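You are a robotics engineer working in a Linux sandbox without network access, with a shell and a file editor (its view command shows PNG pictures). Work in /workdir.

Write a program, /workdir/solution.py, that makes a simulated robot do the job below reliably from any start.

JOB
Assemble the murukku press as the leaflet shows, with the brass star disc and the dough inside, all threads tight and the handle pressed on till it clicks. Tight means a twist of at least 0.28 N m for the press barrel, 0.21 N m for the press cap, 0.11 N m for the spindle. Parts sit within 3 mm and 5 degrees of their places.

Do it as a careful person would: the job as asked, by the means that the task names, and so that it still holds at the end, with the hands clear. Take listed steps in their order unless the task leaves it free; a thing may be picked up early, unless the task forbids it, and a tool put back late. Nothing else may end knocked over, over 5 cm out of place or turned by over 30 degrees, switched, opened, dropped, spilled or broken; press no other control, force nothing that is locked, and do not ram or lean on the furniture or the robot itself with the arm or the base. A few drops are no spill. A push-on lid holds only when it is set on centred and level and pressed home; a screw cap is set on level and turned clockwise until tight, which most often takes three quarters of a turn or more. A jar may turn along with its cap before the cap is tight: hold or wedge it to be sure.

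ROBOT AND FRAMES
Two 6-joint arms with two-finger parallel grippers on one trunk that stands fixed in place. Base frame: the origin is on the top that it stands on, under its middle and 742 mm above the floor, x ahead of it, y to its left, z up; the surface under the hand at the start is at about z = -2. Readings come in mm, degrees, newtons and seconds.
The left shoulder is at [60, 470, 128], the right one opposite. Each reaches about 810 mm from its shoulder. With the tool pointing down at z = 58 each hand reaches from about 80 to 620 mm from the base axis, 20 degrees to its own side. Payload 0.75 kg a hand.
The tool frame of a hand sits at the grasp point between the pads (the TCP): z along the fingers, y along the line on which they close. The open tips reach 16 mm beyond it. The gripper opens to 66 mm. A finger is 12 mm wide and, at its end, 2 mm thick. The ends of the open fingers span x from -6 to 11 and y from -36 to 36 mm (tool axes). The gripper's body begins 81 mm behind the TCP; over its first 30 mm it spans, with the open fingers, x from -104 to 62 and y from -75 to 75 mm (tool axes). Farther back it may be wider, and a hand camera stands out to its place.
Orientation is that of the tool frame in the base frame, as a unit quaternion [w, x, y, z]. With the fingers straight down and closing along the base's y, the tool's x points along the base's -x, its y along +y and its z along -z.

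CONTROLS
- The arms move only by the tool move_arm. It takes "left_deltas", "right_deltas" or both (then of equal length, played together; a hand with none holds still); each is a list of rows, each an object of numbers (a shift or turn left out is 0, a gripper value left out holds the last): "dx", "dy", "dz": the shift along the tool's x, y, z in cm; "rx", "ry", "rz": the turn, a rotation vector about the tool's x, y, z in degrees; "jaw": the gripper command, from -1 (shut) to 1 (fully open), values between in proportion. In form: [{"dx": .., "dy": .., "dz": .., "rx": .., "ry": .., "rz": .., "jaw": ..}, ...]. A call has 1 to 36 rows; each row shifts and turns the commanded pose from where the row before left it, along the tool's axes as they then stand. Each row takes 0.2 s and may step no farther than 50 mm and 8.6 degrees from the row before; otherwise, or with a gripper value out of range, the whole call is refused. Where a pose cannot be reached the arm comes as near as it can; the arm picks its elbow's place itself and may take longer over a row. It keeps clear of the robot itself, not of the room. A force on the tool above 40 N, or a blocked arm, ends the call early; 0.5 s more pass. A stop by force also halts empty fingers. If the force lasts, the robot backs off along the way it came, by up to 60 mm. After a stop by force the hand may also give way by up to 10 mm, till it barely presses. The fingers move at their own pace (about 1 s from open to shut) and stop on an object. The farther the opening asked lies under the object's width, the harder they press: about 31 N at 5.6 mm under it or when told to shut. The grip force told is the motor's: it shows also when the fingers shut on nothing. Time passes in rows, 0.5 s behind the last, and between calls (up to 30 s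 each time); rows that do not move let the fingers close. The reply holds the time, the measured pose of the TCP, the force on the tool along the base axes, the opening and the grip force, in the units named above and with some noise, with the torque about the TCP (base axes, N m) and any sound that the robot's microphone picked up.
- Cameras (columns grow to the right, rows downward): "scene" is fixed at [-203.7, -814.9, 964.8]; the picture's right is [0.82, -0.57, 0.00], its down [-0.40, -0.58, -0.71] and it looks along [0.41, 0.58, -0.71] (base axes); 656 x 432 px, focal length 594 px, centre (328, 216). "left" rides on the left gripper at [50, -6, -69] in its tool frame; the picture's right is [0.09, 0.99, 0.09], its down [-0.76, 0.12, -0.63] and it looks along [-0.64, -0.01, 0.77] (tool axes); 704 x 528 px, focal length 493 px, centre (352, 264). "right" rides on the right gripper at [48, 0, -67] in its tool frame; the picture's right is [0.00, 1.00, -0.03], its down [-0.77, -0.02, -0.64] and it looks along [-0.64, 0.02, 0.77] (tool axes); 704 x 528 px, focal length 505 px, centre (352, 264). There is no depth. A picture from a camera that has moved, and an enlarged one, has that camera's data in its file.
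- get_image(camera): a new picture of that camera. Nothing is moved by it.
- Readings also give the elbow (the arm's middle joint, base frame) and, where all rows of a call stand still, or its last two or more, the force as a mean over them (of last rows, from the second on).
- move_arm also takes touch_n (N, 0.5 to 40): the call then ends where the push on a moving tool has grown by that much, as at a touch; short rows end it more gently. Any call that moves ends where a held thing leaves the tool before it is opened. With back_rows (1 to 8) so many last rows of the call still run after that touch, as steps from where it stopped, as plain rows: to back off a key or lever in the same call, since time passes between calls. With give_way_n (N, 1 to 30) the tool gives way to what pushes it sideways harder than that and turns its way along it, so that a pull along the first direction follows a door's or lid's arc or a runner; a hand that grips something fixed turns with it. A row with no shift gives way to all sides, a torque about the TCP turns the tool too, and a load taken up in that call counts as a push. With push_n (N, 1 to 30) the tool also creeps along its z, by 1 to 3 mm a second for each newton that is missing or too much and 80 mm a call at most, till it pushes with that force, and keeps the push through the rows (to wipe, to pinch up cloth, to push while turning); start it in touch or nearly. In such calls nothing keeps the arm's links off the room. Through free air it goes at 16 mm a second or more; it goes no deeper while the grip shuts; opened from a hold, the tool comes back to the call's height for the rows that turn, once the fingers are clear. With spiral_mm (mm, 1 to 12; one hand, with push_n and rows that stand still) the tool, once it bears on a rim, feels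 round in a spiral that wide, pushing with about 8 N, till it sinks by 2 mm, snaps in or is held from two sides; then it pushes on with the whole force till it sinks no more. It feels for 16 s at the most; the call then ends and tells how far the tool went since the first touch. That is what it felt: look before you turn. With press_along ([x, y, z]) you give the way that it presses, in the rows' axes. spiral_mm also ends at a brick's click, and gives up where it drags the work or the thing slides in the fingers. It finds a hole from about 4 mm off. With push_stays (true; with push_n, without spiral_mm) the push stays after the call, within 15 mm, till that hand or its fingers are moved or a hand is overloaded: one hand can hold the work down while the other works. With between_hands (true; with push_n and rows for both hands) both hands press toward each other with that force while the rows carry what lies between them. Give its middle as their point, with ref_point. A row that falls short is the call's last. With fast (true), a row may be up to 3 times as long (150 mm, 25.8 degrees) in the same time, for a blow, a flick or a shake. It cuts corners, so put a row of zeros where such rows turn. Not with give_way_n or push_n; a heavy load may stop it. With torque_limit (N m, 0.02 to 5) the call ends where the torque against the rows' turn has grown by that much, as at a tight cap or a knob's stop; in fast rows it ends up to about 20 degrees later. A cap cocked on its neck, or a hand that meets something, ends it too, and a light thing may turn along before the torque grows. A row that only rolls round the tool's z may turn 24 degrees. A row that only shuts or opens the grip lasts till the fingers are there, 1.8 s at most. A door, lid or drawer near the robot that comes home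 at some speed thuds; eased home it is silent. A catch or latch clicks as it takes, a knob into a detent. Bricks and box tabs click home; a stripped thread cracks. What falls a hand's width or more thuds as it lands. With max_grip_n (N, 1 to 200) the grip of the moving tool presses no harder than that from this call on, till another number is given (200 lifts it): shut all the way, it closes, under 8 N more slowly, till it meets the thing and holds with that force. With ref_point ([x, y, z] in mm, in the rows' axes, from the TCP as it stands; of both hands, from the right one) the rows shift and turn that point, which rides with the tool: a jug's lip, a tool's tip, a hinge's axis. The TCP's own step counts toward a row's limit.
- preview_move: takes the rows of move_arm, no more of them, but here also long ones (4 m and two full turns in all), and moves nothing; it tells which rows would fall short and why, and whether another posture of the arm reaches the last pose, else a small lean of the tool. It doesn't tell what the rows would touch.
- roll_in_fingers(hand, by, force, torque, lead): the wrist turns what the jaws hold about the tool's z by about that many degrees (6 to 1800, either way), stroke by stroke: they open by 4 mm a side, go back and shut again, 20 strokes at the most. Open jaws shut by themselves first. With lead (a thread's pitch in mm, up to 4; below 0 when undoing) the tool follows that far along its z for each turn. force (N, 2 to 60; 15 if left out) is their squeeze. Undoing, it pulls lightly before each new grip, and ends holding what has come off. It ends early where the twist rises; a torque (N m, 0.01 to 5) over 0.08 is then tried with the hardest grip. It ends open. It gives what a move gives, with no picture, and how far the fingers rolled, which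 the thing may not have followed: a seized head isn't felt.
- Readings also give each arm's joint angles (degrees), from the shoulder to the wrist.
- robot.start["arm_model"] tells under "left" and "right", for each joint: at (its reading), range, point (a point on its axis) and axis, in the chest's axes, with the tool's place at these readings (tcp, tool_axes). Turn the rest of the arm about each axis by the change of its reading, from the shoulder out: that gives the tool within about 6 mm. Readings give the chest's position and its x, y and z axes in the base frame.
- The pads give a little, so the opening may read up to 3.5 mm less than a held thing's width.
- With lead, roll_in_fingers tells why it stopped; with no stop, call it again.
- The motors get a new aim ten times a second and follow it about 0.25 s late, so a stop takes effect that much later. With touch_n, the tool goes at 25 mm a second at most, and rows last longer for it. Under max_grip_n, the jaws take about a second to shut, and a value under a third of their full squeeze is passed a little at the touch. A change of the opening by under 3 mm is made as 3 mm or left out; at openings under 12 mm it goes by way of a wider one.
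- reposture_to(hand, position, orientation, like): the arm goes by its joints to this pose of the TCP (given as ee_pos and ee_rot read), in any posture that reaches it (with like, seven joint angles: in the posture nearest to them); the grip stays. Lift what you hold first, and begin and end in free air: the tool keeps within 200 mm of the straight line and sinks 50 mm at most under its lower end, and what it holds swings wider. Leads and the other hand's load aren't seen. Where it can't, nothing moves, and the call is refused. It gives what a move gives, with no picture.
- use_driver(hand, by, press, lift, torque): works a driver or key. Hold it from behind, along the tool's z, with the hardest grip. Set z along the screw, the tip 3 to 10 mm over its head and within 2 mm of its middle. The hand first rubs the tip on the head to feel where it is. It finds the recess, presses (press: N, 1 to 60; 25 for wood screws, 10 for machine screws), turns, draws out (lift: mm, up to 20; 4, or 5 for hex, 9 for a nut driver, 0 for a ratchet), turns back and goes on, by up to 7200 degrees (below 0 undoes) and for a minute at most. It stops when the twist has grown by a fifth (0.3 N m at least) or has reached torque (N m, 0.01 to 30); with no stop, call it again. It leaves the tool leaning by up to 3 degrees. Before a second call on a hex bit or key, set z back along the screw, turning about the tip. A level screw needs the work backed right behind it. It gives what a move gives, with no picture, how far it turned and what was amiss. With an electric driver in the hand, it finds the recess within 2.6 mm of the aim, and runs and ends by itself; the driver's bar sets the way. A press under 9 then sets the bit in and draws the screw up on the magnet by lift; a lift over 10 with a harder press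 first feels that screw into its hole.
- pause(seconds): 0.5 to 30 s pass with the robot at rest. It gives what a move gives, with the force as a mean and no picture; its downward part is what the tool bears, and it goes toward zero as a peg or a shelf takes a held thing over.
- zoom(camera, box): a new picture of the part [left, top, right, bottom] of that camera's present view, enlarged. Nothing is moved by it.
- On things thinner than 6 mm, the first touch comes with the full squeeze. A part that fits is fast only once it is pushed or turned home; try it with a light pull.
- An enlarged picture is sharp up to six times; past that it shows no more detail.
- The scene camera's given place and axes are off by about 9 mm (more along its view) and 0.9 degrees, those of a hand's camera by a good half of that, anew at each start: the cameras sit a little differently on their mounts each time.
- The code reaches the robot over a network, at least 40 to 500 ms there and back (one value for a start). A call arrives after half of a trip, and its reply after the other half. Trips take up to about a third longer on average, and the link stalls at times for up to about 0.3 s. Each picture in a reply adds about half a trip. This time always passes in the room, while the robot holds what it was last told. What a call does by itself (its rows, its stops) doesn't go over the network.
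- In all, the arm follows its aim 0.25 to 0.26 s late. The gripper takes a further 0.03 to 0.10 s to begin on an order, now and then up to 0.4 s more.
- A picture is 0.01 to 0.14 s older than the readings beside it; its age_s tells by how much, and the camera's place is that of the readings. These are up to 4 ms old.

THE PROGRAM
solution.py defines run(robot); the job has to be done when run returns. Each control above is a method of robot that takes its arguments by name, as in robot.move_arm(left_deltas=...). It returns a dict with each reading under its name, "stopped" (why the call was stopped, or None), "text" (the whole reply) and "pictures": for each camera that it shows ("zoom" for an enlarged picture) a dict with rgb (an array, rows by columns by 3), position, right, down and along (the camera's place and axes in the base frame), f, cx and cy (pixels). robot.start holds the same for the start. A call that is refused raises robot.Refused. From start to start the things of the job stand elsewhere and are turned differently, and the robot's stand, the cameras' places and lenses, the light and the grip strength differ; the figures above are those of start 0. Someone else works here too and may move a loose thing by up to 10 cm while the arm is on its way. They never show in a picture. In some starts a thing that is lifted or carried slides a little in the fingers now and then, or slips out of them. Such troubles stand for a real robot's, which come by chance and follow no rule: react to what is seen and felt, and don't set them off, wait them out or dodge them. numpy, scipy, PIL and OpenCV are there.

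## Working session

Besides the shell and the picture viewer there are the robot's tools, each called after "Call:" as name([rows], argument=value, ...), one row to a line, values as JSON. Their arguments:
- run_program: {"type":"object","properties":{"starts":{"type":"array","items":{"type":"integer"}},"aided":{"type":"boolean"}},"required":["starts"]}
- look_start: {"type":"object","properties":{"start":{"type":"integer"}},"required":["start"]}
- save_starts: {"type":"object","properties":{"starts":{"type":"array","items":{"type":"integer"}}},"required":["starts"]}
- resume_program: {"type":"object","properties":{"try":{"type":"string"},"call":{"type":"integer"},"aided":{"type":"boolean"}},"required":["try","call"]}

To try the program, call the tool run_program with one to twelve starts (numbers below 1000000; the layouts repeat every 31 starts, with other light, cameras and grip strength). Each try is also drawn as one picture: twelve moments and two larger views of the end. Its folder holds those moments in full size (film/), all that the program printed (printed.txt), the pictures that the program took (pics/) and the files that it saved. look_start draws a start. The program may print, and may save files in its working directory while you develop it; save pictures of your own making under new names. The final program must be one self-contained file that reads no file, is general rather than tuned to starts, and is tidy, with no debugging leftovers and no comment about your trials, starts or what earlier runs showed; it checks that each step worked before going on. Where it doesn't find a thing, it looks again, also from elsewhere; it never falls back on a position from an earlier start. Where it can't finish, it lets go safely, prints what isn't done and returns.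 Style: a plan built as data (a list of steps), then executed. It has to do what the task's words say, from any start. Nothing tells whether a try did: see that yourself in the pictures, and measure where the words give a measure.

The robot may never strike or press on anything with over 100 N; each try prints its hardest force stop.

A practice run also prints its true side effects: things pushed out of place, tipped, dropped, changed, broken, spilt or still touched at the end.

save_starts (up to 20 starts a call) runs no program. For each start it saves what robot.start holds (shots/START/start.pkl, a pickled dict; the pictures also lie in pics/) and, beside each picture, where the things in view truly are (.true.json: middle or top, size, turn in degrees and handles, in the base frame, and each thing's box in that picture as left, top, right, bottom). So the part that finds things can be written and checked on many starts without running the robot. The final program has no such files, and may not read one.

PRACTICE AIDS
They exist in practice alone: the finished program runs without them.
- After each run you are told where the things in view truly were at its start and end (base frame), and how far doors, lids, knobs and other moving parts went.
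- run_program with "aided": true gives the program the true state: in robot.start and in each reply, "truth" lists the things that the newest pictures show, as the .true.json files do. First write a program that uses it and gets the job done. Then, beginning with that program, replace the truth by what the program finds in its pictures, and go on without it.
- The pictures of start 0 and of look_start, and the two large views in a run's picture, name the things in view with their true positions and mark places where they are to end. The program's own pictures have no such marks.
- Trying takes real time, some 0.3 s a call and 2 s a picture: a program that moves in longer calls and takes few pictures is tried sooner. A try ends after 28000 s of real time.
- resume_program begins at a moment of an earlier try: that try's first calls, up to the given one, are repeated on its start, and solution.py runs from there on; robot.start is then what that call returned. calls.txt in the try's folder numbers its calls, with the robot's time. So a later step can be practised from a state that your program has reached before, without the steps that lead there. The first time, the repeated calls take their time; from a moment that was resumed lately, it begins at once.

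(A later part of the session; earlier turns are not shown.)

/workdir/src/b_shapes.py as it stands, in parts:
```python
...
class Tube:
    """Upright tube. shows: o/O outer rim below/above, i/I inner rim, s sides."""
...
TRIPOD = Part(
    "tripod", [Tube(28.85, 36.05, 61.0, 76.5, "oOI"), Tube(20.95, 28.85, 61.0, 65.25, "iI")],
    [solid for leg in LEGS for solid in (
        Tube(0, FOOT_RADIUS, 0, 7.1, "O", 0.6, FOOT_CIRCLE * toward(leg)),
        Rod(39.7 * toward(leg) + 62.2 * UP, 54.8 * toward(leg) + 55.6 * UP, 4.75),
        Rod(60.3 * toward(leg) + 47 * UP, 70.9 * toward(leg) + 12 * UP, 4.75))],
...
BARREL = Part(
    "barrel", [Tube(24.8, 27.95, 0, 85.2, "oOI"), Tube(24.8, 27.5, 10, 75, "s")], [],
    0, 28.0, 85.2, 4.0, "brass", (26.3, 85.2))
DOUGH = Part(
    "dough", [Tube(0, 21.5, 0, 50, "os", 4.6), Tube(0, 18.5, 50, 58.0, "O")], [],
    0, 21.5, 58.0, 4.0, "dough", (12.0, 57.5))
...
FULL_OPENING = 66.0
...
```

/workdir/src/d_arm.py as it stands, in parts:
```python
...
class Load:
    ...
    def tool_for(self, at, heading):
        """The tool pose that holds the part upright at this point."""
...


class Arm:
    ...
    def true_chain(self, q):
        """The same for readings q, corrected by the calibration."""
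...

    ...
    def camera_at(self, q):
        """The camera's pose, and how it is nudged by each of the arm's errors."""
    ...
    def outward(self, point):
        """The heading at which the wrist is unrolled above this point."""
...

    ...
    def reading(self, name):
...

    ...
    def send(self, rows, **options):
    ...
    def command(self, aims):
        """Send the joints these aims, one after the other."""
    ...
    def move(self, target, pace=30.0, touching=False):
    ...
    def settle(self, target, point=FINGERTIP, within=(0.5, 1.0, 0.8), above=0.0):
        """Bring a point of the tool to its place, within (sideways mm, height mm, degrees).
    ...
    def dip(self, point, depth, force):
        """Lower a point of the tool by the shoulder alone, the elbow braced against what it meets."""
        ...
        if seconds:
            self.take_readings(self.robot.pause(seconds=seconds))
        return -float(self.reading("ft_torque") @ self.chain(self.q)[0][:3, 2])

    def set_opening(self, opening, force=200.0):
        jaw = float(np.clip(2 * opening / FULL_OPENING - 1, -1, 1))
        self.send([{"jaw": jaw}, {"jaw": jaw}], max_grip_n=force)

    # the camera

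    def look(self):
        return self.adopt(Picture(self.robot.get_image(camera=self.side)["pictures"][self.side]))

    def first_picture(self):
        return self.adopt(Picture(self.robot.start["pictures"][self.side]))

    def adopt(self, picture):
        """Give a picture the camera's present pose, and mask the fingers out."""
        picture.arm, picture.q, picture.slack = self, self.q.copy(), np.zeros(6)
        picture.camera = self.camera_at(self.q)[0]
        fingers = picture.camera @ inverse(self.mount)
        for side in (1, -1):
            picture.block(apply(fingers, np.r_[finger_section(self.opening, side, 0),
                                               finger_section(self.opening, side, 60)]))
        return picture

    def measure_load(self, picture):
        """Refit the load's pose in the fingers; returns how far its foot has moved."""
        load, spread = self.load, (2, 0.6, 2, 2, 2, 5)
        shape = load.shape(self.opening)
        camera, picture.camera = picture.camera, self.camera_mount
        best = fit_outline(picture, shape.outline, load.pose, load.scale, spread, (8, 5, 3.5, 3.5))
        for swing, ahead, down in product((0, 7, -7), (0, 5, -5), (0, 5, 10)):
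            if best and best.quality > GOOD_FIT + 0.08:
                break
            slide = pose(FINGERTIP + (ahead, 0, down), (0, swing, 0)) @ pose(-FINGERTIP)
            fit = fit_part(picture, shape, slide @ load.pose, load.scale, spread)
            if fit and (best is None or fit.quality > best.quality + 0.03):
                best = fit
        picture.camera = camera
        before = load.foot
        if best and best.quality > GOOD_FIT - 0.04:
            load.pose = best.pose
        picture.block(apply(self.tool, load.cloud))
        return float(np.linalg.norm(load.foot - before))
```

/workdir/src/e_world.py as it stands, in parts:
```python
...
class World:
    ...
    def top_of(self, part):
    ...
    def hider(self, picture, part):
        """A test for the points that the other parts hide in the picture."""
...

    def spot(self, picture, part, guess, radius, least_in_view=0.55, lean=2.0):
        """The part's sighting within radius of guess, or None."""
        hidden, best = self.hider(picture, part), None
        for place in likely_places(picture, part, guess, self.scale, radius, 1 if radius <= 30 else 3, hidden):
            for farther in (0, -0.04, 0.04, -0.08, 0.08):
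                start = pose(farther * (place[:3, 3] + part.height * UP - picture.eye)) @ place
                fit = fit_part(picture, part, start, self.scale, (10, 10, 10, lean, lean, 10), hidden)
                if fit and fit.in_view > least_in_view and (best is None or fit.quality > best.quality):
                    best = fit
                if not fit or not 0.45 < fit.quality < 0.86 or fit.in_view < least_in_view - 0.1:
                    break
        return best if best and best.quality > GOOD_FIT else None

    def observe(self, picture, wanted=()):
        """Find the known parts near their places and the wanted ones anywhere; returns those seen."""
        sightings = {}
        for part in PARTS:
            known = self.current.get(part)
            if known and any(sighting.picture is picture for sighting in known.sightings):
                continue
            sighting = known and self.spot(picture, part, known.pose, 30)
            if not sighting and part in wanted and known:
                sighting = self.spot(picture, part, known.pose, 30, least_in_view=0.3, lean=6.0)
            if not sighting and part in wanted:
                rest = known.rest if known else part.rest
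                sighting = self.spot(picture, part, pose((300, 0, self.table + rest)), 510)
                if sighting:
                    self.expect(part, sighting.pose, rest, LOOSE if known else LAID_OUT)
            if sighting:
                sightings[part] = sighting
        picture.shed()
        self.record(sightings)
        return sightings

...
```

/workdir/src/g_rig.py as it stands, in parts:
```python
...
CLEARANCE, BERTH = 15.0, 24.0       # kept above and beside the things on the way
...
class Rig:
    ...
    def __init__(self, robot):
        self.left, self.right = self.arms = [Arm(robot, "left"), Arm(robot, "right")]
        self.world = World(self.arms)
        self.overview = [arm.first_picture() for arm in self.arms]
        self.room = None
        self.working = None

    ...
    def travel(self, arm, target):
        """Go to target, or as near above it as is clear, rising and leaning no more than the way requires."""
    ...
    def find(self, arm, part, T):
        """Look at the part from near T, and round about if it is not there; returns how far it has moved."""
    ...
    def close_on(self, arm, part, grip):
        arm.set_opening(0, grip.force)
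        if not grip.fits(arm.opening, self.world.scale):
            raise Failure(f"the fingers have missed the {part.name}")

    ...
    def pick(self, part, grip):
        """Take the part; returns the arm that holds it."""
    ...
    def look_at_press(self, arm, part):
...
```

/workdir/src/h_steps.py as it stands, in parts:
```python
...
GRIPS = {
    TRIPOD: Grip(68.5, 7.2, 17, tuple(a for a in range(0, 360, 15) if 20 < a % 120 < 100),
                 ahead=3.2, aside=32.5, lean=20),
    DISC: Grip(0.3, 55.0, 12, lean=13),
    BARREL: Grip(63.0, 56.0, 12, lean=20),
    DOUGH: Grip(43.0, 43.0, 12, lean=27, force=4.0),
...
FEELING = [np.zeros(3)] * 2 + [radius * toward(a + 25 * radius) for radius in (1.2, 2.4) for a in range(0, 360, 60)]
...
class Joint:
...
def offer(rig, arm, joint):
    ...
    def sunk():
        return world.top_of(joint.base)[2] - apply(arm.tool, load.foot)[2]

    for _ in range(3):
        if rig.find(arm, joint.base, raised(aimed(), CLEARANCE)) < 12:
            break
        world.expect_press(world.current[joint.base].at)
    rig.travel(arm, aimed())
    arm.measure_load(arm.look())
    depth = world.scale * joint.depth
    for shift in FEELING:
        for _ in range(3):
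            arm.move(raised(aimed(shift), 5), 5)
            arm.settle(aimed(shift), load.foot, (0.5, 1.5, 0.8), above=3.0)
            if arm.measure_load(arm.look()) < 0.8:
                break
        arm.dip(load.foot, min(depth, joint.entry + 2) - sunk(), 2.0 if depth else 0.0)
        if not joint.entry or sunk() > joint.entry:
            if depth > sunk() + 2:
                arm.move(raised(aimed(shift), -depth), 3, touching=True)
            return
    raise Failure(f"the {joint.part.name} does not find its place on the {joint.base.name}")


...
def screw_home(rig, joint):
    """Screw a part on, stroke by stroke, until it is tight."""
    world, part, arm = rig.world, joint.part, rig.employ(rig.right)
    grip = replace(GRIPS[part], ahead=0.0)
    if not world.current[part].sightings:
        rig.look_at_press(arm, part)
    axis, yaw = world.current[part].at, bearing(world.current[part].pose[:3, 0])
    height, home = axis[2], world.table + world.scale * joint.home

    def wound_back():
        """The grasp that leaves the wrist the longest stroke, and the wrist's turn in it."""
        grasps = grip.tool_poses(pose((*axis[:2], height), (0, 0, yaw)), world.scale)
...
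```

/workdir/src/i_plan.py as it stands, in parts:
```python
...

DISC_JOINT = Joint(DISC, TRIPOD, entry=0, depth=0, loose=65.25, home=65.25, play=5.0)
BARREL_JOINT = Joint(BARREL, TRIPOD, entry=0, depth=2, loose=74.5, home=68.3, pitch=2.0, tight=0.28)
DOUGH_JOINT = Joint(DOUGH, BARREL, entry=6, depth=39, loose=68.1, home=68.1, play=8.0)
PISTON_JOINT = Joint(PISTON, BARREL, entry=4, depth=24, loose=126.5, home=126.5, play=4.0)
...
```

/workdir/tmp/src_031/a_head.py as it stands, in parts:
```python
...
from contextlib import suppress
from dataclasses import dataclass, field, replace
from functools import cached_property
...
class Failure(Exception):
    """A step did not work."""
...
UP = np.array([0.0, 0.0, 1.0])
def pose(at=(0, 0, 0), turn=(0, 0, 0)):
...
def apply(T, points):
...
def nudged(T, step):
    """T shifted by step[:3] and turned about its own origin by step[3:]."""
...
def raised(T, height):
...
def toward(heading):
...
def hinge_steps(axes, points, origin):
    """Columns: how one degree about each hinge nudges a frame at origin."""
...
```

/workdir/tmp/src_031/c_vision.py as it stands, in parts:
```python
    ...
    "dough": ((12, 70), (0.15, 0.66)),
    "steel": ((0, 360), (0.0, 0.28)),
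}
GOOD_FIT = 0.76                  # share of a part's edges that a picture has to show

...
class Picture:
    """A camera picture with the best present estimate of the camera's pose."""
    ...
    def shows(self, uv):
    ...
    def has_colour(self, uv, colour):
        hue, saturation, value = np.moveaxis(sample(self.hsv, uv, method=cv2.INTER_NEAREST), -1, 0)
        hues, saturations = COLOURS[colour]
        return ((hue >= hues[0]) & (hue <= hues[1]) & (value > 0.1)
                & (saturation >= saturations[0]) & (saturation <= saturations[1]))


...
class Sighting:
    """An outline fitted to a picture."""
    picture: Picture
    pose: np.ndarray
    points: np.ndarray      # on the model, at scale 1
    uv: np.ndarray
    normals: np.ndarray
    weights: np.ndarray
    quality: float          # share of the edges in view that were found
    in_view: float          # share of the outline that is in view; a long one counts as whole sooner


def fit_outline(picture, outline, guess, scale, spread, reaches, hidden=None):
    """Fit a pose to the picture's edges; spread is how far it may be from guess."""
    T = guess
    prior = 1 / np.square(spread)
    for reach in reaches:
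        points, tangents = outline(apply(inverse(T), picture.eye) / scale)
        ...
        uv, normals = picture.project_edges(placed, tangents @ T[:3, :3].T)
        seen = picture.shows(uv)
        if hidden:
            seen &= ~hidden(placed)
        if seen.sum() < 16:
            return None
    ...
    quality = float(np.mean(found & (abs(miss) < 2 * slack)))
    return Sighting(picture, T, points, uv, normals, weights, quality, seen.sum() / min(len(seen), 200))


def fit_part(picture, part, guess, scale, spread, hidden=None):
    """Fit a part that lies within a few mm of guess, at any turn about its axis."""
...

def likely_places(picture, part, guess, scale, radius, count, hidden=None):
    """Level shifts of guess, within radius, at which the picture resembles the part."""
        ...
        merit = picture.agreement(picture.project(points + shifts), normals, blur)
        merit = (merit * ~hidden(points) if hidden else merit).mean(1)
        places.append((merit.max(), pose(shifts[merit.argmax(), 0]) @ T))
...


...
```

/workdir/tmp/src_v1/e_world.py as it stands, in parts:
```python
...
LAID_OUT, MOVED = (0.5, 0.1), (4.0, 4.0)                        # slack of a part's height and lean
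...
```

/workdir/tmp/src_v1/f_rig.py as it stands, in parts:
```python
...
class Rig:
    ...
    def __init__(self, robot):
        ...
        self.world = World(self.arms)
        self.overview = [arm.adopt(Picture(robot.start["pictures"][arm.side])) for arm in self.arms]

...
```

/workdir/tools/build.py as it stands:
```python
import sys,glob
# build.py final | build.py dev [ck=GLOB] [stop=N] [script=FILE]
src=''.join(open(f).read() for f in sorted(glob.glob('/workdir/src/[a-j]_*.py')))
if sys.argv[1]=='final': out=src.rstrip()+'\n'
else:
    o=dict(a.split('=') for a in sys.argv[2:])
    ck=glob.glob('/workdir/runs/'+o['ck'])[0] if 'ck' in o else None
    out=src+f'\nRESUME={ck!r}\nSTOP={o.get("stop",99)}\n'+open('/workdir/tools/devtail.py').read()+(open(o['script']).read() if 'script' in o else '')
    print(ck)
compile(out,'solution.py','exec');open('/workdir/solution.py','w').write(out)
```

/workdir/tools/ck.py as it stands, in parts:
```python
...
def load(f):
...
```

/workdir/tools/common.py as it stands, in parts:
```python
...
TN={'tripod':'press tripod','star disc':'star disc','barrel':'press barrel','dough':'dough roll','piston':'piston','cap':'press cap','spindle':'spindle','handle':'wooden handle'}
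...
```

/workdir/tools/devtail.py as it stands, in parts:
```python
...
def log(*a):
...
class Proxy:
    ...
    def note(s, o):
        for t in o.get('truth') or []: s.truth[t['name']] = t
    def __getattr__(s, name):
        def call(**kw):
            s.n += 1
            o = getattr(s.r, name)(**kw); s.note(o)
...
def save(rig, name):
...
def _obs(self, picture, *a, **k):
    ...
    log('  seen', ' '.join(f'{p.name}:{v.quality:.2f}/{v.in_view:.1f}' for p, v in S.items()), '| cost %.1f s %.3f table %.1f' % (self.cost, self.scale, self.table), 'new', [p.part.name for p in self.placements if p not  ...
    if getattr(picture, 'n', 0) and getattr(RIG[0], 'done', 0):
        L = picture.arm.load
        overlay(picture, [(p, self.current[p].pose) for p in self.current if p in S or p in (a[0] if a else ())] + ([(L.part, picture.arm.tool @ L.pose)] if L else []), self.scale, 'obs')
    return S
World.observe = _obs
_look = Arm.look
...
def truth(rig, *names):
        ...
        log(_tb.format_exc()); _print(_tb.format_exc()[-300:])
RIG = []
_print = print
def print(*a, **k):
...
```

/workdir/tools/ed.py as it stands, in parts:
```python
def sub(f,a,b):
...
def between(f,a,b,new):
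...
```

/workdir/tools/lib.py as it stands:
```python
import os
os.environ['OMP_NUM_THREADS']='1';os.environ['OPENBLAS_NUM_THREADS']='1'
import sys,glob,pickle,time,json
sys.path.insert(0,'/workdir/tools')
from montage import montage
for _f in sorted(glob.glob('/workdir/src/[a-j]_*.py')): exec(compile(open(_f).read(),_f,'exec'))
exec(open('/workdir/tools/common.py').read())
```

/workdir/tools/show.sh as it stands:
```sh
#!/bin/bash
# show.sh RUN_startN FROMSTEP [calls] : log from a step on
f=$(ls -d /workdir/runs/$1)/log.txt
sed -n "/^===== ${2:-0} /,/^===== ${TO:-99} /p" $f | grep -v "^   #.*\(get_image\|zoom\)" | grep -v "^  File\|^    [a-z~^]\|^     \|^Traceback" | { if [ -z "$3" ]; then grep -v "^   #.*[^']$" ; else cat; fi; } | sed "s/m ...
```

```bash
cd /workdir && cat > tools/ovs.sh <<'E'
#!/bin/bash
# ovs.sh RUN PATTERN [B] [A]: overlay files round the first log line matching PATTERN
f=/workdir/runs/$1; n=$(grep -n -m1 -- "$2" $f/log.txt | cut -d: -f1)
{ head -$n $f/log.txt | grep get_image | tail -n ${3:-1}; tail -n +$n $f/log.txt | grep get_image | head -n ${4:-0}; } | sed 's/ *#\([0-9]*\).*/\1/' | while read k; do g=$(printf "$f/ov_%04d_obs.jpg" $k); [ -f $g ] && echo $g; done
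E
chmod +x tools/ovs.sh; python tools/montage.py tmp/a.png 3 0.7 $(tools/ovs.sh 032_start4 "DIP 5.1" 0 1) $(tools/ovs.sh 032_start20 "proud -8.34" 1) $(tools/ovs.sh 032_start20 "proud 11.75" 1) $(tools/ovs.sh 032_start20 "DIP 10.8" 0 1) $(tools/ovs.sh 032_start4 "INSPECT tripod" 1 1); W=150 TO=2 tools/show.sh 032_start4 1 c | head -30
```

```text
===== 1 stand the tripod within reach
 #30 t96 mv 17} p[239.6, -348.4, 208.6] F[5.6, 5.8, -1.9] M[0.15, -.3, .04] o66.0 g0.1 
 #31 t97 mv 2, 'max_grip_n': 200.0} p[241.3, 332.7, 211.7] F[8.7, -5.6, 2.6] M[-.27, -.25, -.05] o24.8 g0.2 
 #32 t103 mv 21} p[395.2, 74.7, 152.0] F[-11.8, 13.8, -3.6] M[0.26, .12, .0] o24.8 g0.0 
 seen tripod:0.89/1.4 | cost 97.9 s 1.065 table -.8 new [] .5s
 #34 t107 mv 10} p[444.6, 54.5, 115.4] F[-15.6, 16.8, -4.4] M[-.27, -.35, .05] o24.8 g0.1 
 settled 0 calls, miss [-.09 -.38 -.02 .46 .3 .38]
 #35 t109 mv 6} p[446.1, 54.6, 95.5] F[2.9, -4.0, 7.0] M[0.42, .29, .01] o24.8 g0.1 
 #36 t110 mv 2} p[445.0, 55.4, 90.4] F[-2.7, 3.4, 2.3] M[-.17, -.06, .0] o24.8 g0.2 
 settled 1 calls, miss [0.06 .19 -.57 -.08 .16 -.68]
 #37 t112 mv 2, 'max_grip_n': 200.0} p[444.0, 54.5, 90.4] F[-2.9, 2.2, 3.5] M[0.39, .17, .12] o8.2 g33.1 
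 #38 t117 mv 19} p[155.0, -62.1, 108.8] F[-1.3, 25.1, -11.1] M[-.34, -.1, -.09] o7.8 g32.6 
 #39 t118 mv 5} p[154.4, -64.0, 90.8] F[-.5, .3, 2.1] M[0.67, -.03, .07] o7.8 g32.8 
 #40 t120 mv 3} p[155.2, -64.4, 90.0] F[0.8, -1.1, 3.3] M[0.39, .07, -.01] o7.8 g33.0 
 DIP .8 [0.92 -.7 -.81]
 #41 t121 mv 2, 'max_grip_n': 200.0} p[154.9, -64.5, 89.9] F[-.7, 16.6, -3.9] M[-.43, -.01, -.06] o24.8 g0.0 
 #42 t122 mv 2} p[154.9, -66.6, 90.7] F[0.8, -7.0, .2] M[0.34, .09, .06] o24.8 g0.0 
 #43 t130 mv 31} p[241.3, 330.8, 210.2] F[5.0, -4.9, -2.1] M[-.2, -.41, .07] o24.8 g0.1 
 #44 t135 mv 22} p[133.0, -117.0, 122.7] F[-1.9, -12.1, -3.6] M[0.37, .02, -.06] o66.0 g0.1 
 seen tripod:0.95/1.6 | cost 97.9 s 1.065 table -.8 new [] .4s
 INSPECT tripod proud -.06 tilt .2 [134.65 -79.25 -.81] moved [-1.35 4.75] vs truth (([-.22, 1.85, 2.19]), 0)
== checkpoint s1 45 real 117 s
===== 2 lay the star disc into the ring
```

View /workdir/tmp/a.png

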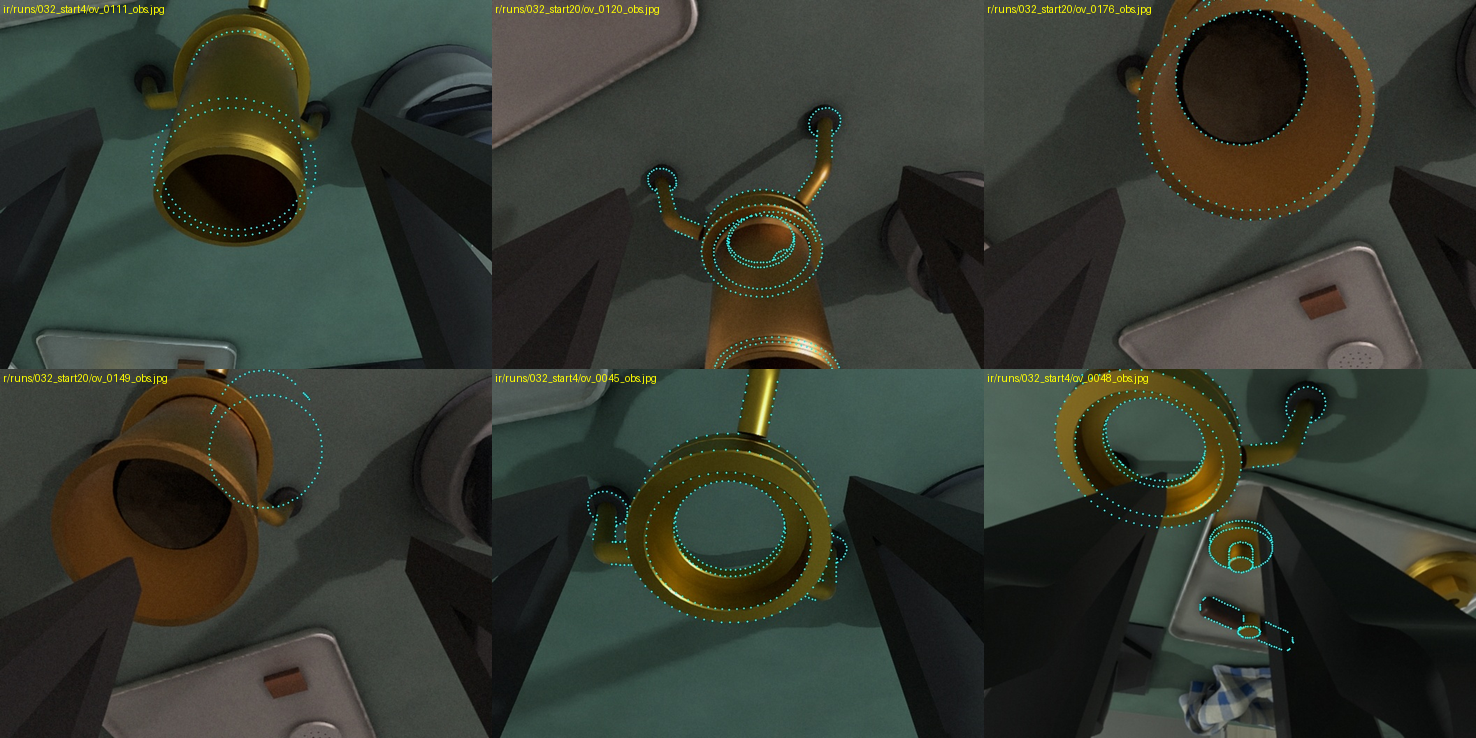

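```bash
cd /workdir && grep -l "spiral_mm\|push_n" runs/*/log.txt runs/*/printed.txt dev/*.py 2>/dev/null | head; grep -h "spiral_mm\|push_n" runs/*/log.txt | cut -c1-330 | head -8; cat tools/stiff.py
```

```text
runs/010_start2/log.txt
   #115 t206 move_a {'left_deltas': 6, 'push_n': 6, 'ref_point': [2.926159572342475, -0.16978333672668286, 77.4375478487289]} p[190.1, -30.5, 145.8] F[5.2, -20.7, 13.3] M[0.91, 0.39, 0.02] o54.8 g29.8  
   #116 t208 move_a {'left_deltas': 6, 'push_n': 6, 'ref_point': [2.926159572342475, -0.16978333672668286, 77.4375478487289]} p[190.7, -31.9, 145.4] F[5.4, -20.0, 15.9] M[1.0, 0.35, 0.03] o54.8 g29.7  
   #118 t210 move_a {'left_deltas': 6, 'push_n': 6, 'ref_point': [2.926159572342475, -0.16978333672668286, 77.4375478487289]} p[190.7, -33.3, 145.0] F[4.6, -17.5, 17.8] M[1.03, -0.04, 0.03] o55.1 g29.7  
   #119 t212 move_a {'left_deltas': 6, 'push_n': 6, 'ref_point': [2.926159572342475, -0.16978333672668286, 77.4375478487289]} p[190.3, -34.6, 144.6] F[4.2, -15.7, 19.5] M[0.66, 0.04, 0.01] o54.8 g30.0  
   #121 t214 move_a {'left_deltas': 6, 'push_n': 6, 'ref_point': [2.926159572342475, -0.16978333672668286, 77.4375478487289]} p[188.7, -35.4, 143.8] F[2.8, -10.2, 20.6] M[0.57, 0.2, 0.05] o54.8 g29.1  
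   #122 t216 move_a {'left_deltas': 6, 'push_n': 6, 'ref_point': [2.926159572342475, -0.16978333672668286, 77.4375478487289]} p[187.1, -35.9, 142.9] F[4.5, -11.6, 20.8] M[0.65, 0.42, 0.03] o54.8 g30.4  
   #124 t218 move_a {'left_deltas': 6, 'push_n': 6, 'ref_point': [2.926159572342475, -0.16978333672668286, 77.4375478487289]} p[185.4, -34.8, 142.0] F[-5.4, 20.3, -2.8] M[-0.19, 0.1, 0.13] o54.8 g29.9  
   #125 t220 move_a {'left_deltas': 6, 'push_n': 6, 'ref_point': [2.926159572342475, -0.16978333672668286, 77.4375478487289]} p[184.4, -33.5, 141.2] F[3.6, -15.6, 19.6] M[1.08, 0.02, 0.04] o54.8 g30.0  
exec(open('/workdir/tools/lib.py').read())
from plot import scatter
class FR:
    def __init__(s,st): s.start=st
rig=Rig(FR(pickle.load(open('/workdir/shots/2/start.pkl','rb'))));A=dict(left=rig.left,right=rig.right)
def loadm(runs):
    M=[json.loads(l) for r in runs for f in glob.glob(f'/workdir/runs/{r}*/moves.jsonl') for l in open(f)]
    for m in M:
        a=A[m['side']];T,ax,hi=a.chain(np.array(m['q']))
        m['tau']=(np.cross(ax,(T[:3,3]-hi)/1000)@m['F'])+ax@m['M'];m['e']=np.array(m['q'])-m['aims'][-1];m['reach']=flat_distance(T[:3,3],a.shoulder)
    return M
if __name__=='__main__':
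    M=loadm(sys.argv[1:])
    montage([scatter([(np.array([m['e'][j] for m in M if m['side']==h]),np.array([m['tau'][j] for m in M if m['side']==h])) for h in A],title=f'joint {j}: tau vs q-aim') for j in range(6)],'tmp/m.png',3)
```

```bash
cd /workdir && sed -i 's/grip = replace(GRIPS\[part\], ahead=0.0)/grip = replace(GRIPS[part], ahead=0.0, lean=0.0)/' src/h_steps.py && cat > dev/t1.py <<'E'
def stir(arm, point, radius, turns=2, per=8):
    T, axes, hinges = arm.true_chain(arm.q)
    rates = hinge_steps(axes, hinges, apply(T, point))[:2, 3:5]
    rest = arm.aim[3:5] - arm.drive[3:5] * arm.lag[3:5]
    n = turns * per
    rs = np.r_[np.linspace(radius / 3, radius, n), np.linspace(radius, 0, per)]
    path = np.array([np.linalg.solve(rates, r * toward(360 / per * k)[:2]) for k, r in enumerate(rs)])
    way = np.sign(np.diff(path, axis=0, prepend=0))
    aims = np.tile(arm.aim, (len(path), 1)); aims[:, 3:5] = rest + path + way * arm.lag[3:5]
    arm.drive[3:5] = way[-1]
    arm.command(aims)
def script(rig):
    joint = BARREL_JOINT; world = rig.world
    rig.look_at_press(rig.left, TRIPOD)
    arm = rig.pick(BARREL, GRIPS[BARREL]); load = arm.load
    def aimed(shift=0):
        mouth = world.top_of(joint.base); return load.tool_for(mouth + shift, arm.outward(mouth))
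    def rel(): return apply(arm.tool, load.foot) - world.top_of(joint.base)
    rig.find(arm, joint.base, raised(aimed(), CLEARANCE)); rig.travel(arm, aimed())
    save(rig, 'hover')
    for R in (3, 6):
      for sh in [(0,0),(2.5,0),(0,2.5),(-2.5,0),(0,-2.5),(1.5,1.5),(-1.5,-1.5),(0,0)]:
        shift = np.array([*sh, 0.])
        arm.move(raised(aimed(shift), 5), 5); arm.settle(aimed(shift), load.foot, (0.5, 1.5, 0.8), above=3.0)
        a = rel(); arm.dip(load.foot, 2 + rel()[2], 2.0); b = rel()
        stir(arm, load.foot, R); c = rel()
        arm.measure_load(arm.look())
        t = rig.left.robot.truth
        log('TEST', R, sh, a, b, c, arm.reading('contact_force'), t['press tripod']['centre'], t['press barrel']['centre'], t['press barrel']['tilt'], load.foot)
E
python tools/build.py dev ck='032_start2/ck_*_s2*' script=dev/t1.py
```

```text
/workdir/runs/032_start2/ck_0069_s2.pkl
```

Call:
resume_program(try="032_start2", call=69, aided=true)

```text
start 2: the program ran to its end; ended at 177 s after 1 calls; force stops 0; side effects: none; picture: runs/033_start2/film.png
truly, at the start (base frame, mm): press tripod middle [351.0, -43.0, 29.0], turned -161.0 degrees; star disc middle [242.0, 211.0, 5.0], turned 101.0 degrees; dough roll middle [367.0, 288.0, 24.0], turned 29.0 degrees; piston middle [285.0, -291.0, 7.0], turned 103.0 degrees; press barrel middle [366.0, 183.0, 37.0], turned -47.0 degrees; press cap middle [419.0, -227.0, 9.0], turned 124.0 degrees; spindle middle [458.0, -344.0, 44.0], turned -40.0 degrees; wooden handle middle [320.0, -383.0, 4.0], turned -164.0 degrees; disc tray middle [315.0, 259.0, -2.0], turned -93.0 degrees; noodle disc middle [243.0, 313.0, 5.0], turned -93.0 degrees; murukku press leaflet middle [604.0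, 23.0, 124.0], turned -84.0 degrees; spindle tray middle [373.0, -309.0, 8.0], turned -76.0 degrees
truly, at the end (base frame, mm): press tripod middle [170.0, -92.0, 29.0], turned -128.0 degrees; star disc middle [157.0, -82.0, 58.0], turned 70.0 degrees; dough roll middle [367.0, 288.0, 24.0], turned 29.0 degrees; piston middle [285.0, -291.0, 7.0], turned 103.0 degrees; press barrel middle [366.0, 183.0, 37.0], turned -47.0 degrees; press cap middle [419.0, -227.0, 9.0], turned 124.0 degrees; spindle middle [458.0, -344.0, 44.0], turned -40.0 degrees; wooden handle middle [320.0, -383.0, 4.0], turned -164.0 degrees; disc tray middle [315.0, 259.0, -2.0], turned -93.0 degrees; spindle tray middle [373.0, -309.0, 8.0], turned -76.0 degrees; napkin middle [359.0, -570.0, 14.0], its own corners [[359.0, -552.0, -8.0], [357.0, -671.0, 0.0], [395.0, -684.0, -8.0], [426.0, -448.0, -8.0]], 30% lying open
~^^^^^^^^^^^^^^
  File "solution.py", line 1293, in vantage
    frame = arm.first_picture()
  File "solution.py", line 948, in first_picture
    return self.adopt(Picture(self.robot.start["pictures"][self.side]))
                              ~~~~~~~~~~~~~~~~~~~~~~~~~~~~^^^^^^^^^^^
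KeyError: 'left'
```

```bash
cd /workdir && python - <<'E'
exec(open('tools/ed.py').read())
sub('src/a_head.py','from dataclasses','from copy import copy\nfrom dataclasses')
sub('src/g_rig.py','frame = arm.first_picture()','frame = arm.adopt(copy(self.overview[self.arms.index(arm)]))')
sub('src/g_rig.py','[arm.first_picture() for arm in self.arms]','[arm.adopt(Picture(robot.start["pictures"][arm.side])) for arm in self.arms]')
between('src/d_arm.py','    def first_picture','    def adopt','')
sub('src/d_arm.py','''        picture.camera = self.camera_at(self.q)[0]
''','''        picture.camera, picture.blocked = self.camera_at(self.q)[0], np.zeros_like(picture.blocked)
''')
E
python tools/build.py dev ck='032_start2/ck_*_s2*' script=dev/t1.py
```

```text
/workdir/runs/032_start2/ck_0069_s2.pkl
```

Call:
resume_program(try="032_start2", call=69, aided=true)

```text
start 2: the program ran to its end; ended at 364 s after 107 calls; force stops 0; side effects: press barrel is still touched; picture: runs/034_start2/film.png
truly, at the start (base frame, mm): press tripod middle [351.0, -43.0, 29.0], turned -161.0 degrees; star disc middle [242.0, 211.0, 5.0], turned 101.0 degrees; dough roll middle [367.0, 288.0, 24.0], turned 29.0 degrees; piston middle [285.0, -291.0, 7.0], turned 103.0 degrees; press barrel middle [366.0, 183.0, 37.0], turned -47.0 degrees; press cap middle [419.0, -227.0, 9.0], turned 124.0 degrees; spindle middle [458.0, -344.0, 44.0], turned -40.0 degrees; wooden handle middle [320.0, -383.0, 4.0], turned -164.0 degrees; disc tray middle [315.0, 259.0, -2.0], turned -93.0 degrees; noodle disc middle [243.0, 313.0, 5.0], turned -93.0 degrees; murukku press leaflet middle [604.0, 23.0, 124.0], turned -84.0 degrees; spindle tray middle [373.0,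 -309.0, 8.0], turned -76.0 degrees
truly, at the end (base frame, mm): press tripod middle [172.0, -89.0, 29.0], turned -128.0 degrees; star disc middle [157.0, -79.0, 58.0], turned 70.0 degrees; piston middle [285.0, -291.0, 7.0], turned 103.0 degrees; press barrel middle [154.0, -71.0, 109.0], turned -91.0 degrees; press cap middle [419.0, -227.0, 9.0], turned 124.0 degrees; spindle middle [458.0, -344.0, 44.0], turned -40.0 degrees; wooden handle middle [320.0, -383.0, 4.0], turned -164.0 degrees; spindle tray middle [373.0, -309.0, 8.0], turned -76.0 degrees; napkin middle [359.0, -570.0, 14.0], its own corners [[359.0, -552.0, -8.0], [357.0, -671.0, 0.0], [395.0, -684.0, -8.0], [426.0, -448.0, -8.0]], 30% lying open; disc tray middle [315.0, 259.0, -2.0], turned -93.0 degrees
 855, in move
    self.follow(self.line_to(target, pace), touching)
                ~~~~~~~~~~~~^^^^^^^^^^^^^^
  File "solution.py", line 847, in line_to
    raise Failure(f"the {self.side} hand cannot reach {np.round(target[:3, 3])}")
<run_path>.Failure: the left hand cannot reach [158. -82. 144.]
```

```bash
cd /workdir && grep "TEST\|checkpoint" runs/034_start2/log.txt | sed 's/  */ /g; s/\.0,/,/g'
```

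```text
== checkpoint hover 84 real 40 s
TEST 3 (0, 0) [-0.1 0.15 1.87] [ 0.13 0.91 -1.36] [-2.05 -0.08 -1.55] [-2. 3.3 1.6] [169, -93, 29.0] [155, -82, 107.0] 0 [22.11 -0.08 74.01]
TEST 3 (2.5, 0) [ 2.7 -0.14 3.28] [ 2.34 -1.87 0.99] [ 1.97 -1.3 0.6 ] [-0.1 -3.9 6. ] [171, -90, 29.0] [159, -84, 109.0] 1 [20.26 -0.03 74.47]
TEST 3 (0, 2.5) [-0.13 1.78 3.42] [-0.12 0.85 0.71] [0.8 1.75 0.19] [-3. 13. -3.5] [171, -90, 29.0] [157, -83, 109.0] 6 [12.7 -0.56 76.2 ]
TEST 3 (-2.5, 0) [-2.35 0.01 1.6 ] [-3.16 -0.19 0.55] [-2.09 -1.02 0.9 ] [ 1.3 -12.1 6.5] [171, -90, 29.0] [154, -84, 110.0] 3 [ 9.68 -0.9 76.46]
TEST 3 (0, -2.5) [ 0.15 -2.91 4.06] [-0.09 -1.99 0.4 ] [ 0.27 -3.72 0.29] [ 1.2 -7.5 7.4] [171, -90, 29.0] [157, -85, 109.0] 0 [ 9.34 -0.69 76.28]
TEST 3 (1.5, 1.5) [1.61 0.81 4.1 ] [-0.01 1.36 0.89] [ 2.01 0.64 -0.12] [ 4.6 -23.4 16.2] [172, -89, 29.0] [158, -81, 109.0] 1 [ 8.59 -0.83 75.84]
TEST 3 (-1.5, -1.5) [-1.77 -1.96 2.39] [-1.01 -3.1 0.5 ] [-1.44 -3.09 0.22] [-1.7 9.3 1.8] [172, -89, 29.0] [155, -85, 109.0] 2 [ 6.62 -1.03 75.57]
TEST 3 (0, 0) [ 0.03 -0.09 4. ] [0.29 0.14 0.42] [-0.24 -1.08 -0.09] [ 3.1 -13.6 12.5] [172, -89, 29.0] [156, -83, 109.0] 1 [ 5.13 -0.99 75.26]
TEST 6 (0, 0) [ 0.1 -0.11 3.52] [-0.05 -1.06 0.52] [-0.97 -0.85 -0.03] [-2.4 7.9 0.4] [172, -89, 29.0] [156, -83, 109.0] 1 [ 3.34 -0.95 74.77]
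TEST 6 (2.5, 0) [ 2.83 -0.37 3.16] [ 2.81 -0.48 0.77] [ 1.99 0.49 -0.46] [-6. 30.8 -7.4] [172, -89, 29.0] [159, -82, 109.0] 1 [ 1.01 -0.46 73.81]
TEST 6 (0, 2.5) [-2.18 10.15 10.5 ] [-2.96 12.5 0.74] [-2.79 11.96 -1.13] [ 3.4 -8.2 11.4] [172, -89, 29.0] [154, -71, 109.0] 2 [-0.57 -0.3 71.76]
```

```bash
cd /workdir && W=160 tools/show.sh 032_start20 4 c | sed -n '/STROKE/,/not to be seen/p' | head -52
```

```text
 STROKE True -155..-129 [150.78 -84.65 160.99] [-2.19 .69 -1.35] 60.6 m.06 .54 m.51
 #114 t251 mv 2} p[142.6, -77.3, 160.9] F[-2.3, -10.4, -2.8] M[1.1, .06, -.16] o60.6 g32.8 
 #115 t252 mv 2, 'max_grip_n': 200.0} p[142.8, -77.4, 160.8] F[1.7, 3.7, 3.5] M[-.23, .14, .07] o66.0 g0.0 
 #116 t253 mv 2} p[142.8, -77.4, 160.7] F[-2.9, -7.7, -2.0] M[0.15, .04, -.02] o66.0 g0.0 
 #117 t260 mv 26} p[143.2, -77.4, 200.8] F[2.4, 8.0, -1.5] M[-.09, .12, .02] o66.0 g0.0 
 seen | cost 181.1 s 1.072 table -.7 new [] 1.1s
 #119 t263 mv 8} p[117.3, -186.6, 202.0] F[2.1, 11.7, 4.8] M[-.41, .03, -.02] o66.0 g0.1 
 seen tripod:0.88/1.0 barrel:0.79/0.3 | cost 188.5 s 1.072 table -.8 new [] .8s
 INSPECT barrel proud -8.34 tilt 3.4 [143. -77.83 64.1 ] moved [-6.7 6.52] vs truth (([-2.55, 8.75, -13.98]), 0)
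== checkpoint s4 120 real 242 s
===== 5 put the dough into the barrel
 #121 t267 mv 12} p[238.9, -332.0, 211.1] F[-.4, 1.5, -7.6] M[0.15, -.42, -.06] o66.0 g0.2 
 #122 t272 mv 21} p[151.4, -47.6, 190.2] F[-2.3, 18.3, -6.8] M[-.42, -.17, -.02] o66.0 g0.1 
 seen spindle:0.87/1.0 | cost 188.8 s 1.072 table -.8 new [] 1.4s
 #124 t277 mv 14} p[241.5, -12.9, 184.5] F[-1.5, 2.9, -2.7] M[0.01, -.11, .06] o66.0 g0.2 
 seen tripod:0.82/0.7 barrel:0.87/0.9 | cost 202.0 s 1.071 table -.7 new ['barrel'] 1.7s
 #126 t280 mv 2, 'max_grip_n': 200.0} p[241.9, -12.8, 184.5] F[-.1, -.1, -.7] M[0.12, .15, .01] o57.9 g0.1 
 #127 t286 mv 26} p[314.2, 301.9, 108.3] F[9.5, -7.5, .5] M[0.12, .19, -.09] o57.9 g0.1 
 seen dough:0.94/1.0 | cost 201.9 s 1.071 table -.7 new [] .3s
 #129 t288 mv 7} p[344.0, 274.2, 94.5] F[-8.6, 5.2, -3.1] M[-.23, -.35, .11] o57.9 g0.1 
 settled 0 calls, miss [-1.35 .62 .03 -.27 -.24 .31]
 #130 t291 mv 8} p[346.1, 273.1, 62.8] F[-.4, .8, 4.3] M[0.02, -.23, .0] o57.9 g0.0 
 #131 t292 mv 2} p[344.0, 273.2, 60.4] F[0.4, -.1, 4.5] M[-.08, .01, .04] o57.9 g0.0 
 #132 t293 mv 2} p[346.5, 272.9, 62.6] F[-10.2, 3.5, -1.0] M[-.08, -.26, .05] o57.9 g0.1 
 #133 t294 mv 2} p[346.2, 273.9, 61.8] F[2.9, .2, 5.5] M[0.04, .22, -.01] o57.9 g0.1 
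 #134 t295 mv 2} p[345.4, 273.4, 59.9] F[0.2, 2.4, 5.2] M[0.08, .27, -.05] o57.9 g0.0 
 settled 4 calls, miss [-.05 .03 -.99 .11 .26 . ]
 #135 t297 mv 2, 'max_grip_n': 4.0} p[344.8, 273.2, 59.4] F[-1.4, 1.0, 5.2] M[0.11, .21, -.1] o40.5 g8.6 
 #136 t305 mv 34} p[221.1, -14.7, 237.2] F[-5.8, 17.8, -9.5] M[-.32, -.21, .07] o40.5 g3.9 
 LOAD dough foot [22. -.04 55.59] lean [-25.23 -.1 ] moved [-.08 -.71 -.37] q .91 .91 1 vs truth (([0.36, -2.1 , 1.32]), 1)
 seen barrel:0.97/0.8 | cost 203.9 s 1.071 table -.8 new [] .5s
 #138 t307 mv 7} p[154.7, -71.2, 236.4] F[-2.3, 17.3, -7.1] M[0.49, .05, .0] o40.5 g4.3 
 LOAD dough foot [22.24 -.11 55.47] lean [-25.41 -.06] moved [0.24 -.07 -.12] q .93 .93 1 vs truth (([-.49, -1.78, 4.35]), 5)
 #140 t309 mv 4} p[153.0, -73.2, 229.3] F[-5.0, 20.5, -10.3] M[-.39, -.19, .02] o40.5 g3.9 
 #141 t310 mv 2} p[154.9, -73.4, 227.7] F[-3.4, 18.4, -7.3] M[0.07, -.08, .02] o40.5 g4.0 
 settled 1 calls, miss [-.06 -.03 2.77 .04 .07 -.11]
 LOAD dough foot [22.29 -.06 55.37] lean [-25.39 -.08] moved [0.05 .05 -.1 ] q .88 .88 1 vs truth (([-.72, -1.48, 1.42]), 0)
 #143 t312 mv 9} p[156.0, -75.6, 213.1] F[-2.9, 7.7, -3.5] M[-.14, -.08, -.02] o40.5 g3.8 
 DIP 10.8 [0.9 -.88 -14.87]
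 #144 t315 mv 12} p[156.1, -75.6, 177.0] F[3.8, -22.8, 4.7] M[0.44, .0, -.02] o40.5 g4.3 
 #145 t322 mv 2, 'max_grip_n': 200.0} p[155.4, -75.8, 177.3] F[-.3, 3.4, -.3] M[-.22, .1, .02] o42.3 g0.0 
 #146 t323 mv 2} p[155.4, -75.8, 177.3] F[-3.3, 11.4, -4.8] M[-.42, -.06, -.02] o42.3 g0.0 
 #147 t328 mv 23} p[232.5, 346.1, 208.0] F[1.4, -2.5, -6.8] M[-.34, -.33, .05] o58.5 g0.1 
 #148 t332 mv 16} p[146.4, -66.7, 205.9] F[-2.2, -14.3, -5.4] M[0.42, -.04, -.06] o66.0 g0.0 
 seen | cost 203.9 s 1.071 table -.8 new [] .5s
 #150 t335 mv 9} p[116.1, -187.4, 204.0] F[1.6, 12.4, 3.9] M[-.06, -.09, .03] o66.0 g0.1 
 seen | cost 203.9 s 1.071 table -.8 new [] .5s
 #152 t339 mv 13} p[237.0, -140.1, 206.3] F[-7.0, -11.0, -7.0] M[0.36, -.18, -.02] o66.0 g0.0 
 seen barrel:0.89/0.7 | cost 251.2 s 1.072 table -.5 new [] .8s
 #154 t343 mv 14} p[9.1, -165.8, 204.7] F[0.1, 6.2, .1] M[0.13, .09, .01] o66.0 g0.0 
 seen | cost 251.2 s 1.072 table -.5 new [] .4s
 #156 t347 mv 14} p[127.4, -117.4, 206.4] F[-3.5, -11.5, -7.3] M[0.41, .04, -.06] o66.0 g0.0 
```

```bash
cd /workdir && grep -h -A1 "max_grip_n': 4.0" runs/03[12]*/log.txt | grep -o "o[0-9.]* g[0-9.]*" | tr '\n' ';'; python tools/montage.py tmp/a.png 2 1 runs/032_start20/ov_0118_obs.jpg runs/032_start20/ov_0123_obs.jpg
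```

```text
o36.9 g2.2;o34.6 g3.5;o36.5 g7.7;o36.8 g3.8;o40.2 g8.5;o39.3 g5.2;o40.5 g8.6;o40.5 g3.9;
```

View /workdir/tmp/a.png

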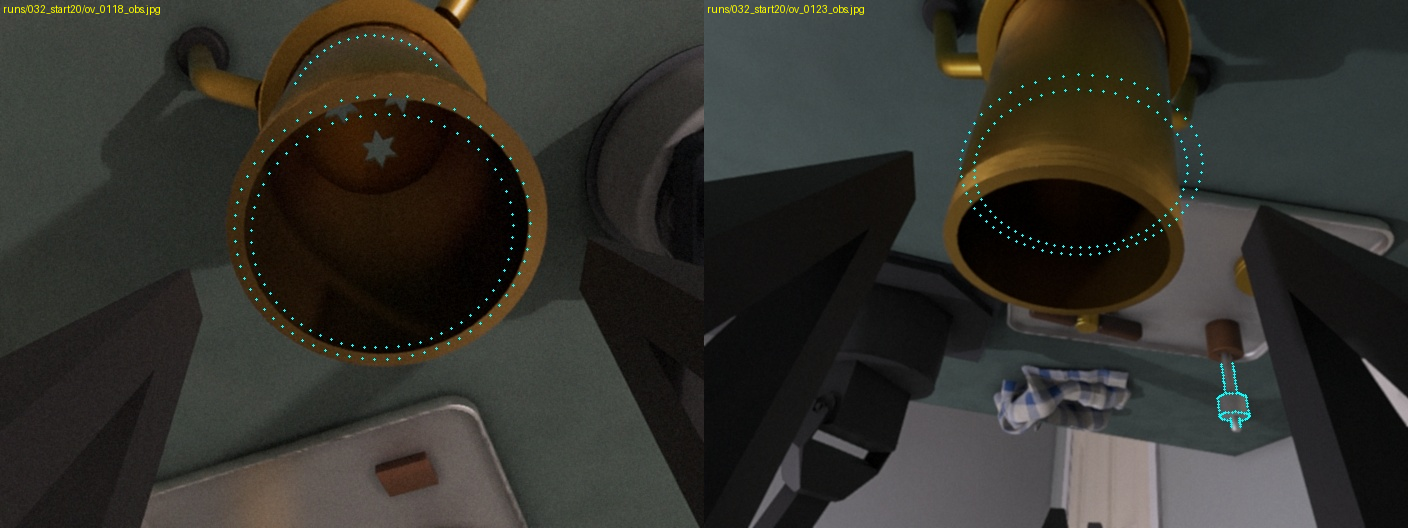

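```bash
cd /workdir && python - <<'E'
exec(open('tools/ed.py').read())
f='src/c_vision.py'
sub(f,'''whole sooner
''','''whole sooner
    exposed: float          # the share that is not hidden
''')
sub(f,'''        seen = picture.shows(uv)
        if hidden:
            seen &= ~hidden(placed)
''','''        exposed = ~hidden(placed) if hidden else np.ones(len(placed), bool)
        seen = picture.shows(uv) & exposed
''')
sub(f,'''    return Sighting(picture, T, points, uv, normals, weights, quality, seen.sum() / min(len(seen), 200))''',
'''    shares = np.minimum([seen.sum(), exposed.sum()], 200) / min(len(seen), 200)
    return Sighting(picture, T, points, uv, normals, weights, quality, *shares)''')
sub(f,'''    "steel": ((0, 360), (0.0, 0.28)),
''','''    "steel": ((0, 360), (0.0, 0.28)),
    "any": ((0, 360), (0.0, 1.0)),
''')
sub(f,'''        hue, saturation, value = np''','''        hue, saturation, value = np''')
sub(f,'& (value > 0.1)','& (value > 0.1 * (colour != "any"))')
sub(f,'def likely_places(picture, part, guess, scale, radius, count, hidden=None):','def likely_places(picture, part, guess, scale, radius, count, hidden):')
sub(f,'merit = (merit * ~hidden(points) if hidden else merit).mean(1)','merit = (merit * ~hidden(points)).mean(1)')
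f='src/e_world.py'
between(f,'    def spot(self','    def observe','''    def spot(self, picture, part, guess, radius, expected=False):
        """The part's sighting within radius of guess, or None.

        A part that is expected there may also be in shade, mostly hidden, higher, lower or tilted.
        """
        hidden, best, shape, guesses = self.hider(picture, part), None, part, [guess]
        if expected:
            shape = replace(part, colour="any")
            guesses += [raised(guess, height) for height in (5, -5, 10)]
            guesses += [nudged(guess, np.r_[0, 0, 0, 11 * toward(a)]) for a in range(0, 360, 60)]
        places = (place for T in guesses
                  for place in likely_places(picture, shape, T, self.scale, radius, 1 if radius <= 30 else 3, hidden))
        for place in places:
            for farther in (0, -0.04, 0.04, -0.08, 0.08):
                start = pose(farther * (place[:3, 3] + part.height * UP - picture.eye)) @ place
                fit = fit_part(picture, part, start, self.scale, (10, 10, 10, 2, 2, 10), hidden)
                in_view = fit.in_view / (max(0.5, fit.exposed) if expected else 1) if fit else 0
                if in_view > 0.55 and (best is None or fit.quality > best.quality):
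                    best = fit
                if in_view < 0.45 or not 0.45 < fit.quality < SURE_FIT:
                    break
            if expected and best and best.quality > SURE_FIT:
                break
        return best if best and best.quality > GOOD_FIT else None

''')
between(f,'            sighting = known and self.spot','            if not sighting and part in wanted:','''            sighting = known and self.spot(picture, part, known.pose, 30, part in wanted)
''')
sub('src/c_vision.py',"GOOD_FIT = 0.76                  #","GOOD_FIT, SURE_FIT = 0.76, 0.85  #")
sub('src/d_arm.py','best.quality > GOOD_FIT + 0.08','best.quality > SURE_FIT')
sub('src/b_shapes.py','[Tube(0, 21.5, 0, 50, "os", 4.6), Tube(0, 18.5, 50, 58.0, "O")]','[Tube(0, 21.5, 0, 55, "oOs", 4.8), Tube(0, 18.5, 55, 58.0, "O")]')
between('src/d_arm.py','    def set_opening','    # the camera','''    def set_opening(self, opening, force=200.0):
        """Move the fingers, and wait until they are there or squeeze something."""
        jaw = float(np.clip(2 * opening / FULL_OPENING - 1, -1, 1))
        for _ in range(5):
            self.send([{"jaw": jaw}, {"jaw": jaw}], max_grip_n=force)
            squeezing = self.opening > opening and self.reading("grip_force") > min(10, 0.7 * force)
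            if squeezing or abs(self.opening - opening) < 3:
                return

''')
sub('src/g_rig.py','''        arm.set_opening(0, grip.force)
''','''        if grip.force < 10:
            arm.set_opening(self.world.scale * grip.width - 2.5, grip.force)
        arm.set_opening(0, grip.force)
''')
f='src/h_steps.py'
between(f,'    depth = world.scale * joint.depth\n','    raise Failure(f"the {joint.part.name} does not find','''    depth, felt = world.scale * joint.depth, []
    for shift in FEELING:
        for _ in range(3):
            arm.move(raised(aimed(shift), 5), 5)
            arm.settle(aimed(shift), load.foot, (0.5, 1.5, 0.8), above=3.0)
            if arm.measure_load(arm.look()) < 0.8:
                break
        arm.dip(load.foot, min(depth, joint.entry + 2) - sunk(), 2.0 if depth else 0.0)
        felt.append(sunk())
        if not joint.entry or sunk() > joint.entry + min(0, np.median(felt) + 0.8):
            if depth > sunk() + 2:
                arm.move(raised(aimed(shift), -depth), 3, touching=True)
            return
''')
f='src/i_plan.py'
sub(f,'TRIPOD, entry=0, depth=2,','TRIPOD, entry=0.6, depth=2,')
sub(f,'play=8.0','play=14.0')
sub(f,'play=5.0','play=3.5')
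f='tools/devtail.py'
sub(f,"        for t in o.get('truth') or []: s.truth[t['name']] = t","""        for t in o.get('truth') or []:
            b = s.truth.get(t['name']); held = [TN[a.load.part.name] for a in (RIG[0].arms if RIG else []) if a.load]
            if b and 'centre' in t and t['name'] not in held and np.abs(np.subtract(t['centre'], b['centre'])).max() > 2.5: log('  MOVED', t['name'], b['centre'], t['centre'], t.get('tilt'))
            s.truth[t['name']] = t""")
sub(f,"    if getattr(picture, 'n', 0) and getattr(RIG[0], 'done', 0):\n","""    if getattr(picture, 'n', 0) and getattr(RIG[0], 'done', 0):
        if a and a[0] and a[0][0] not in S:
            log('  MISSED', a[0][0].name, picture.n); _MISS.append(1)
            if len(_MISS) < 5: RIG[0].missed = (picture, a[0][0]); save(RIG[0], 'miss'); del RIG[0].missed
""")
sub(f,"RIG = []\n","RIG, _MISS = [], []\n")
E
python tools/build.py dev
```

```text
None
```

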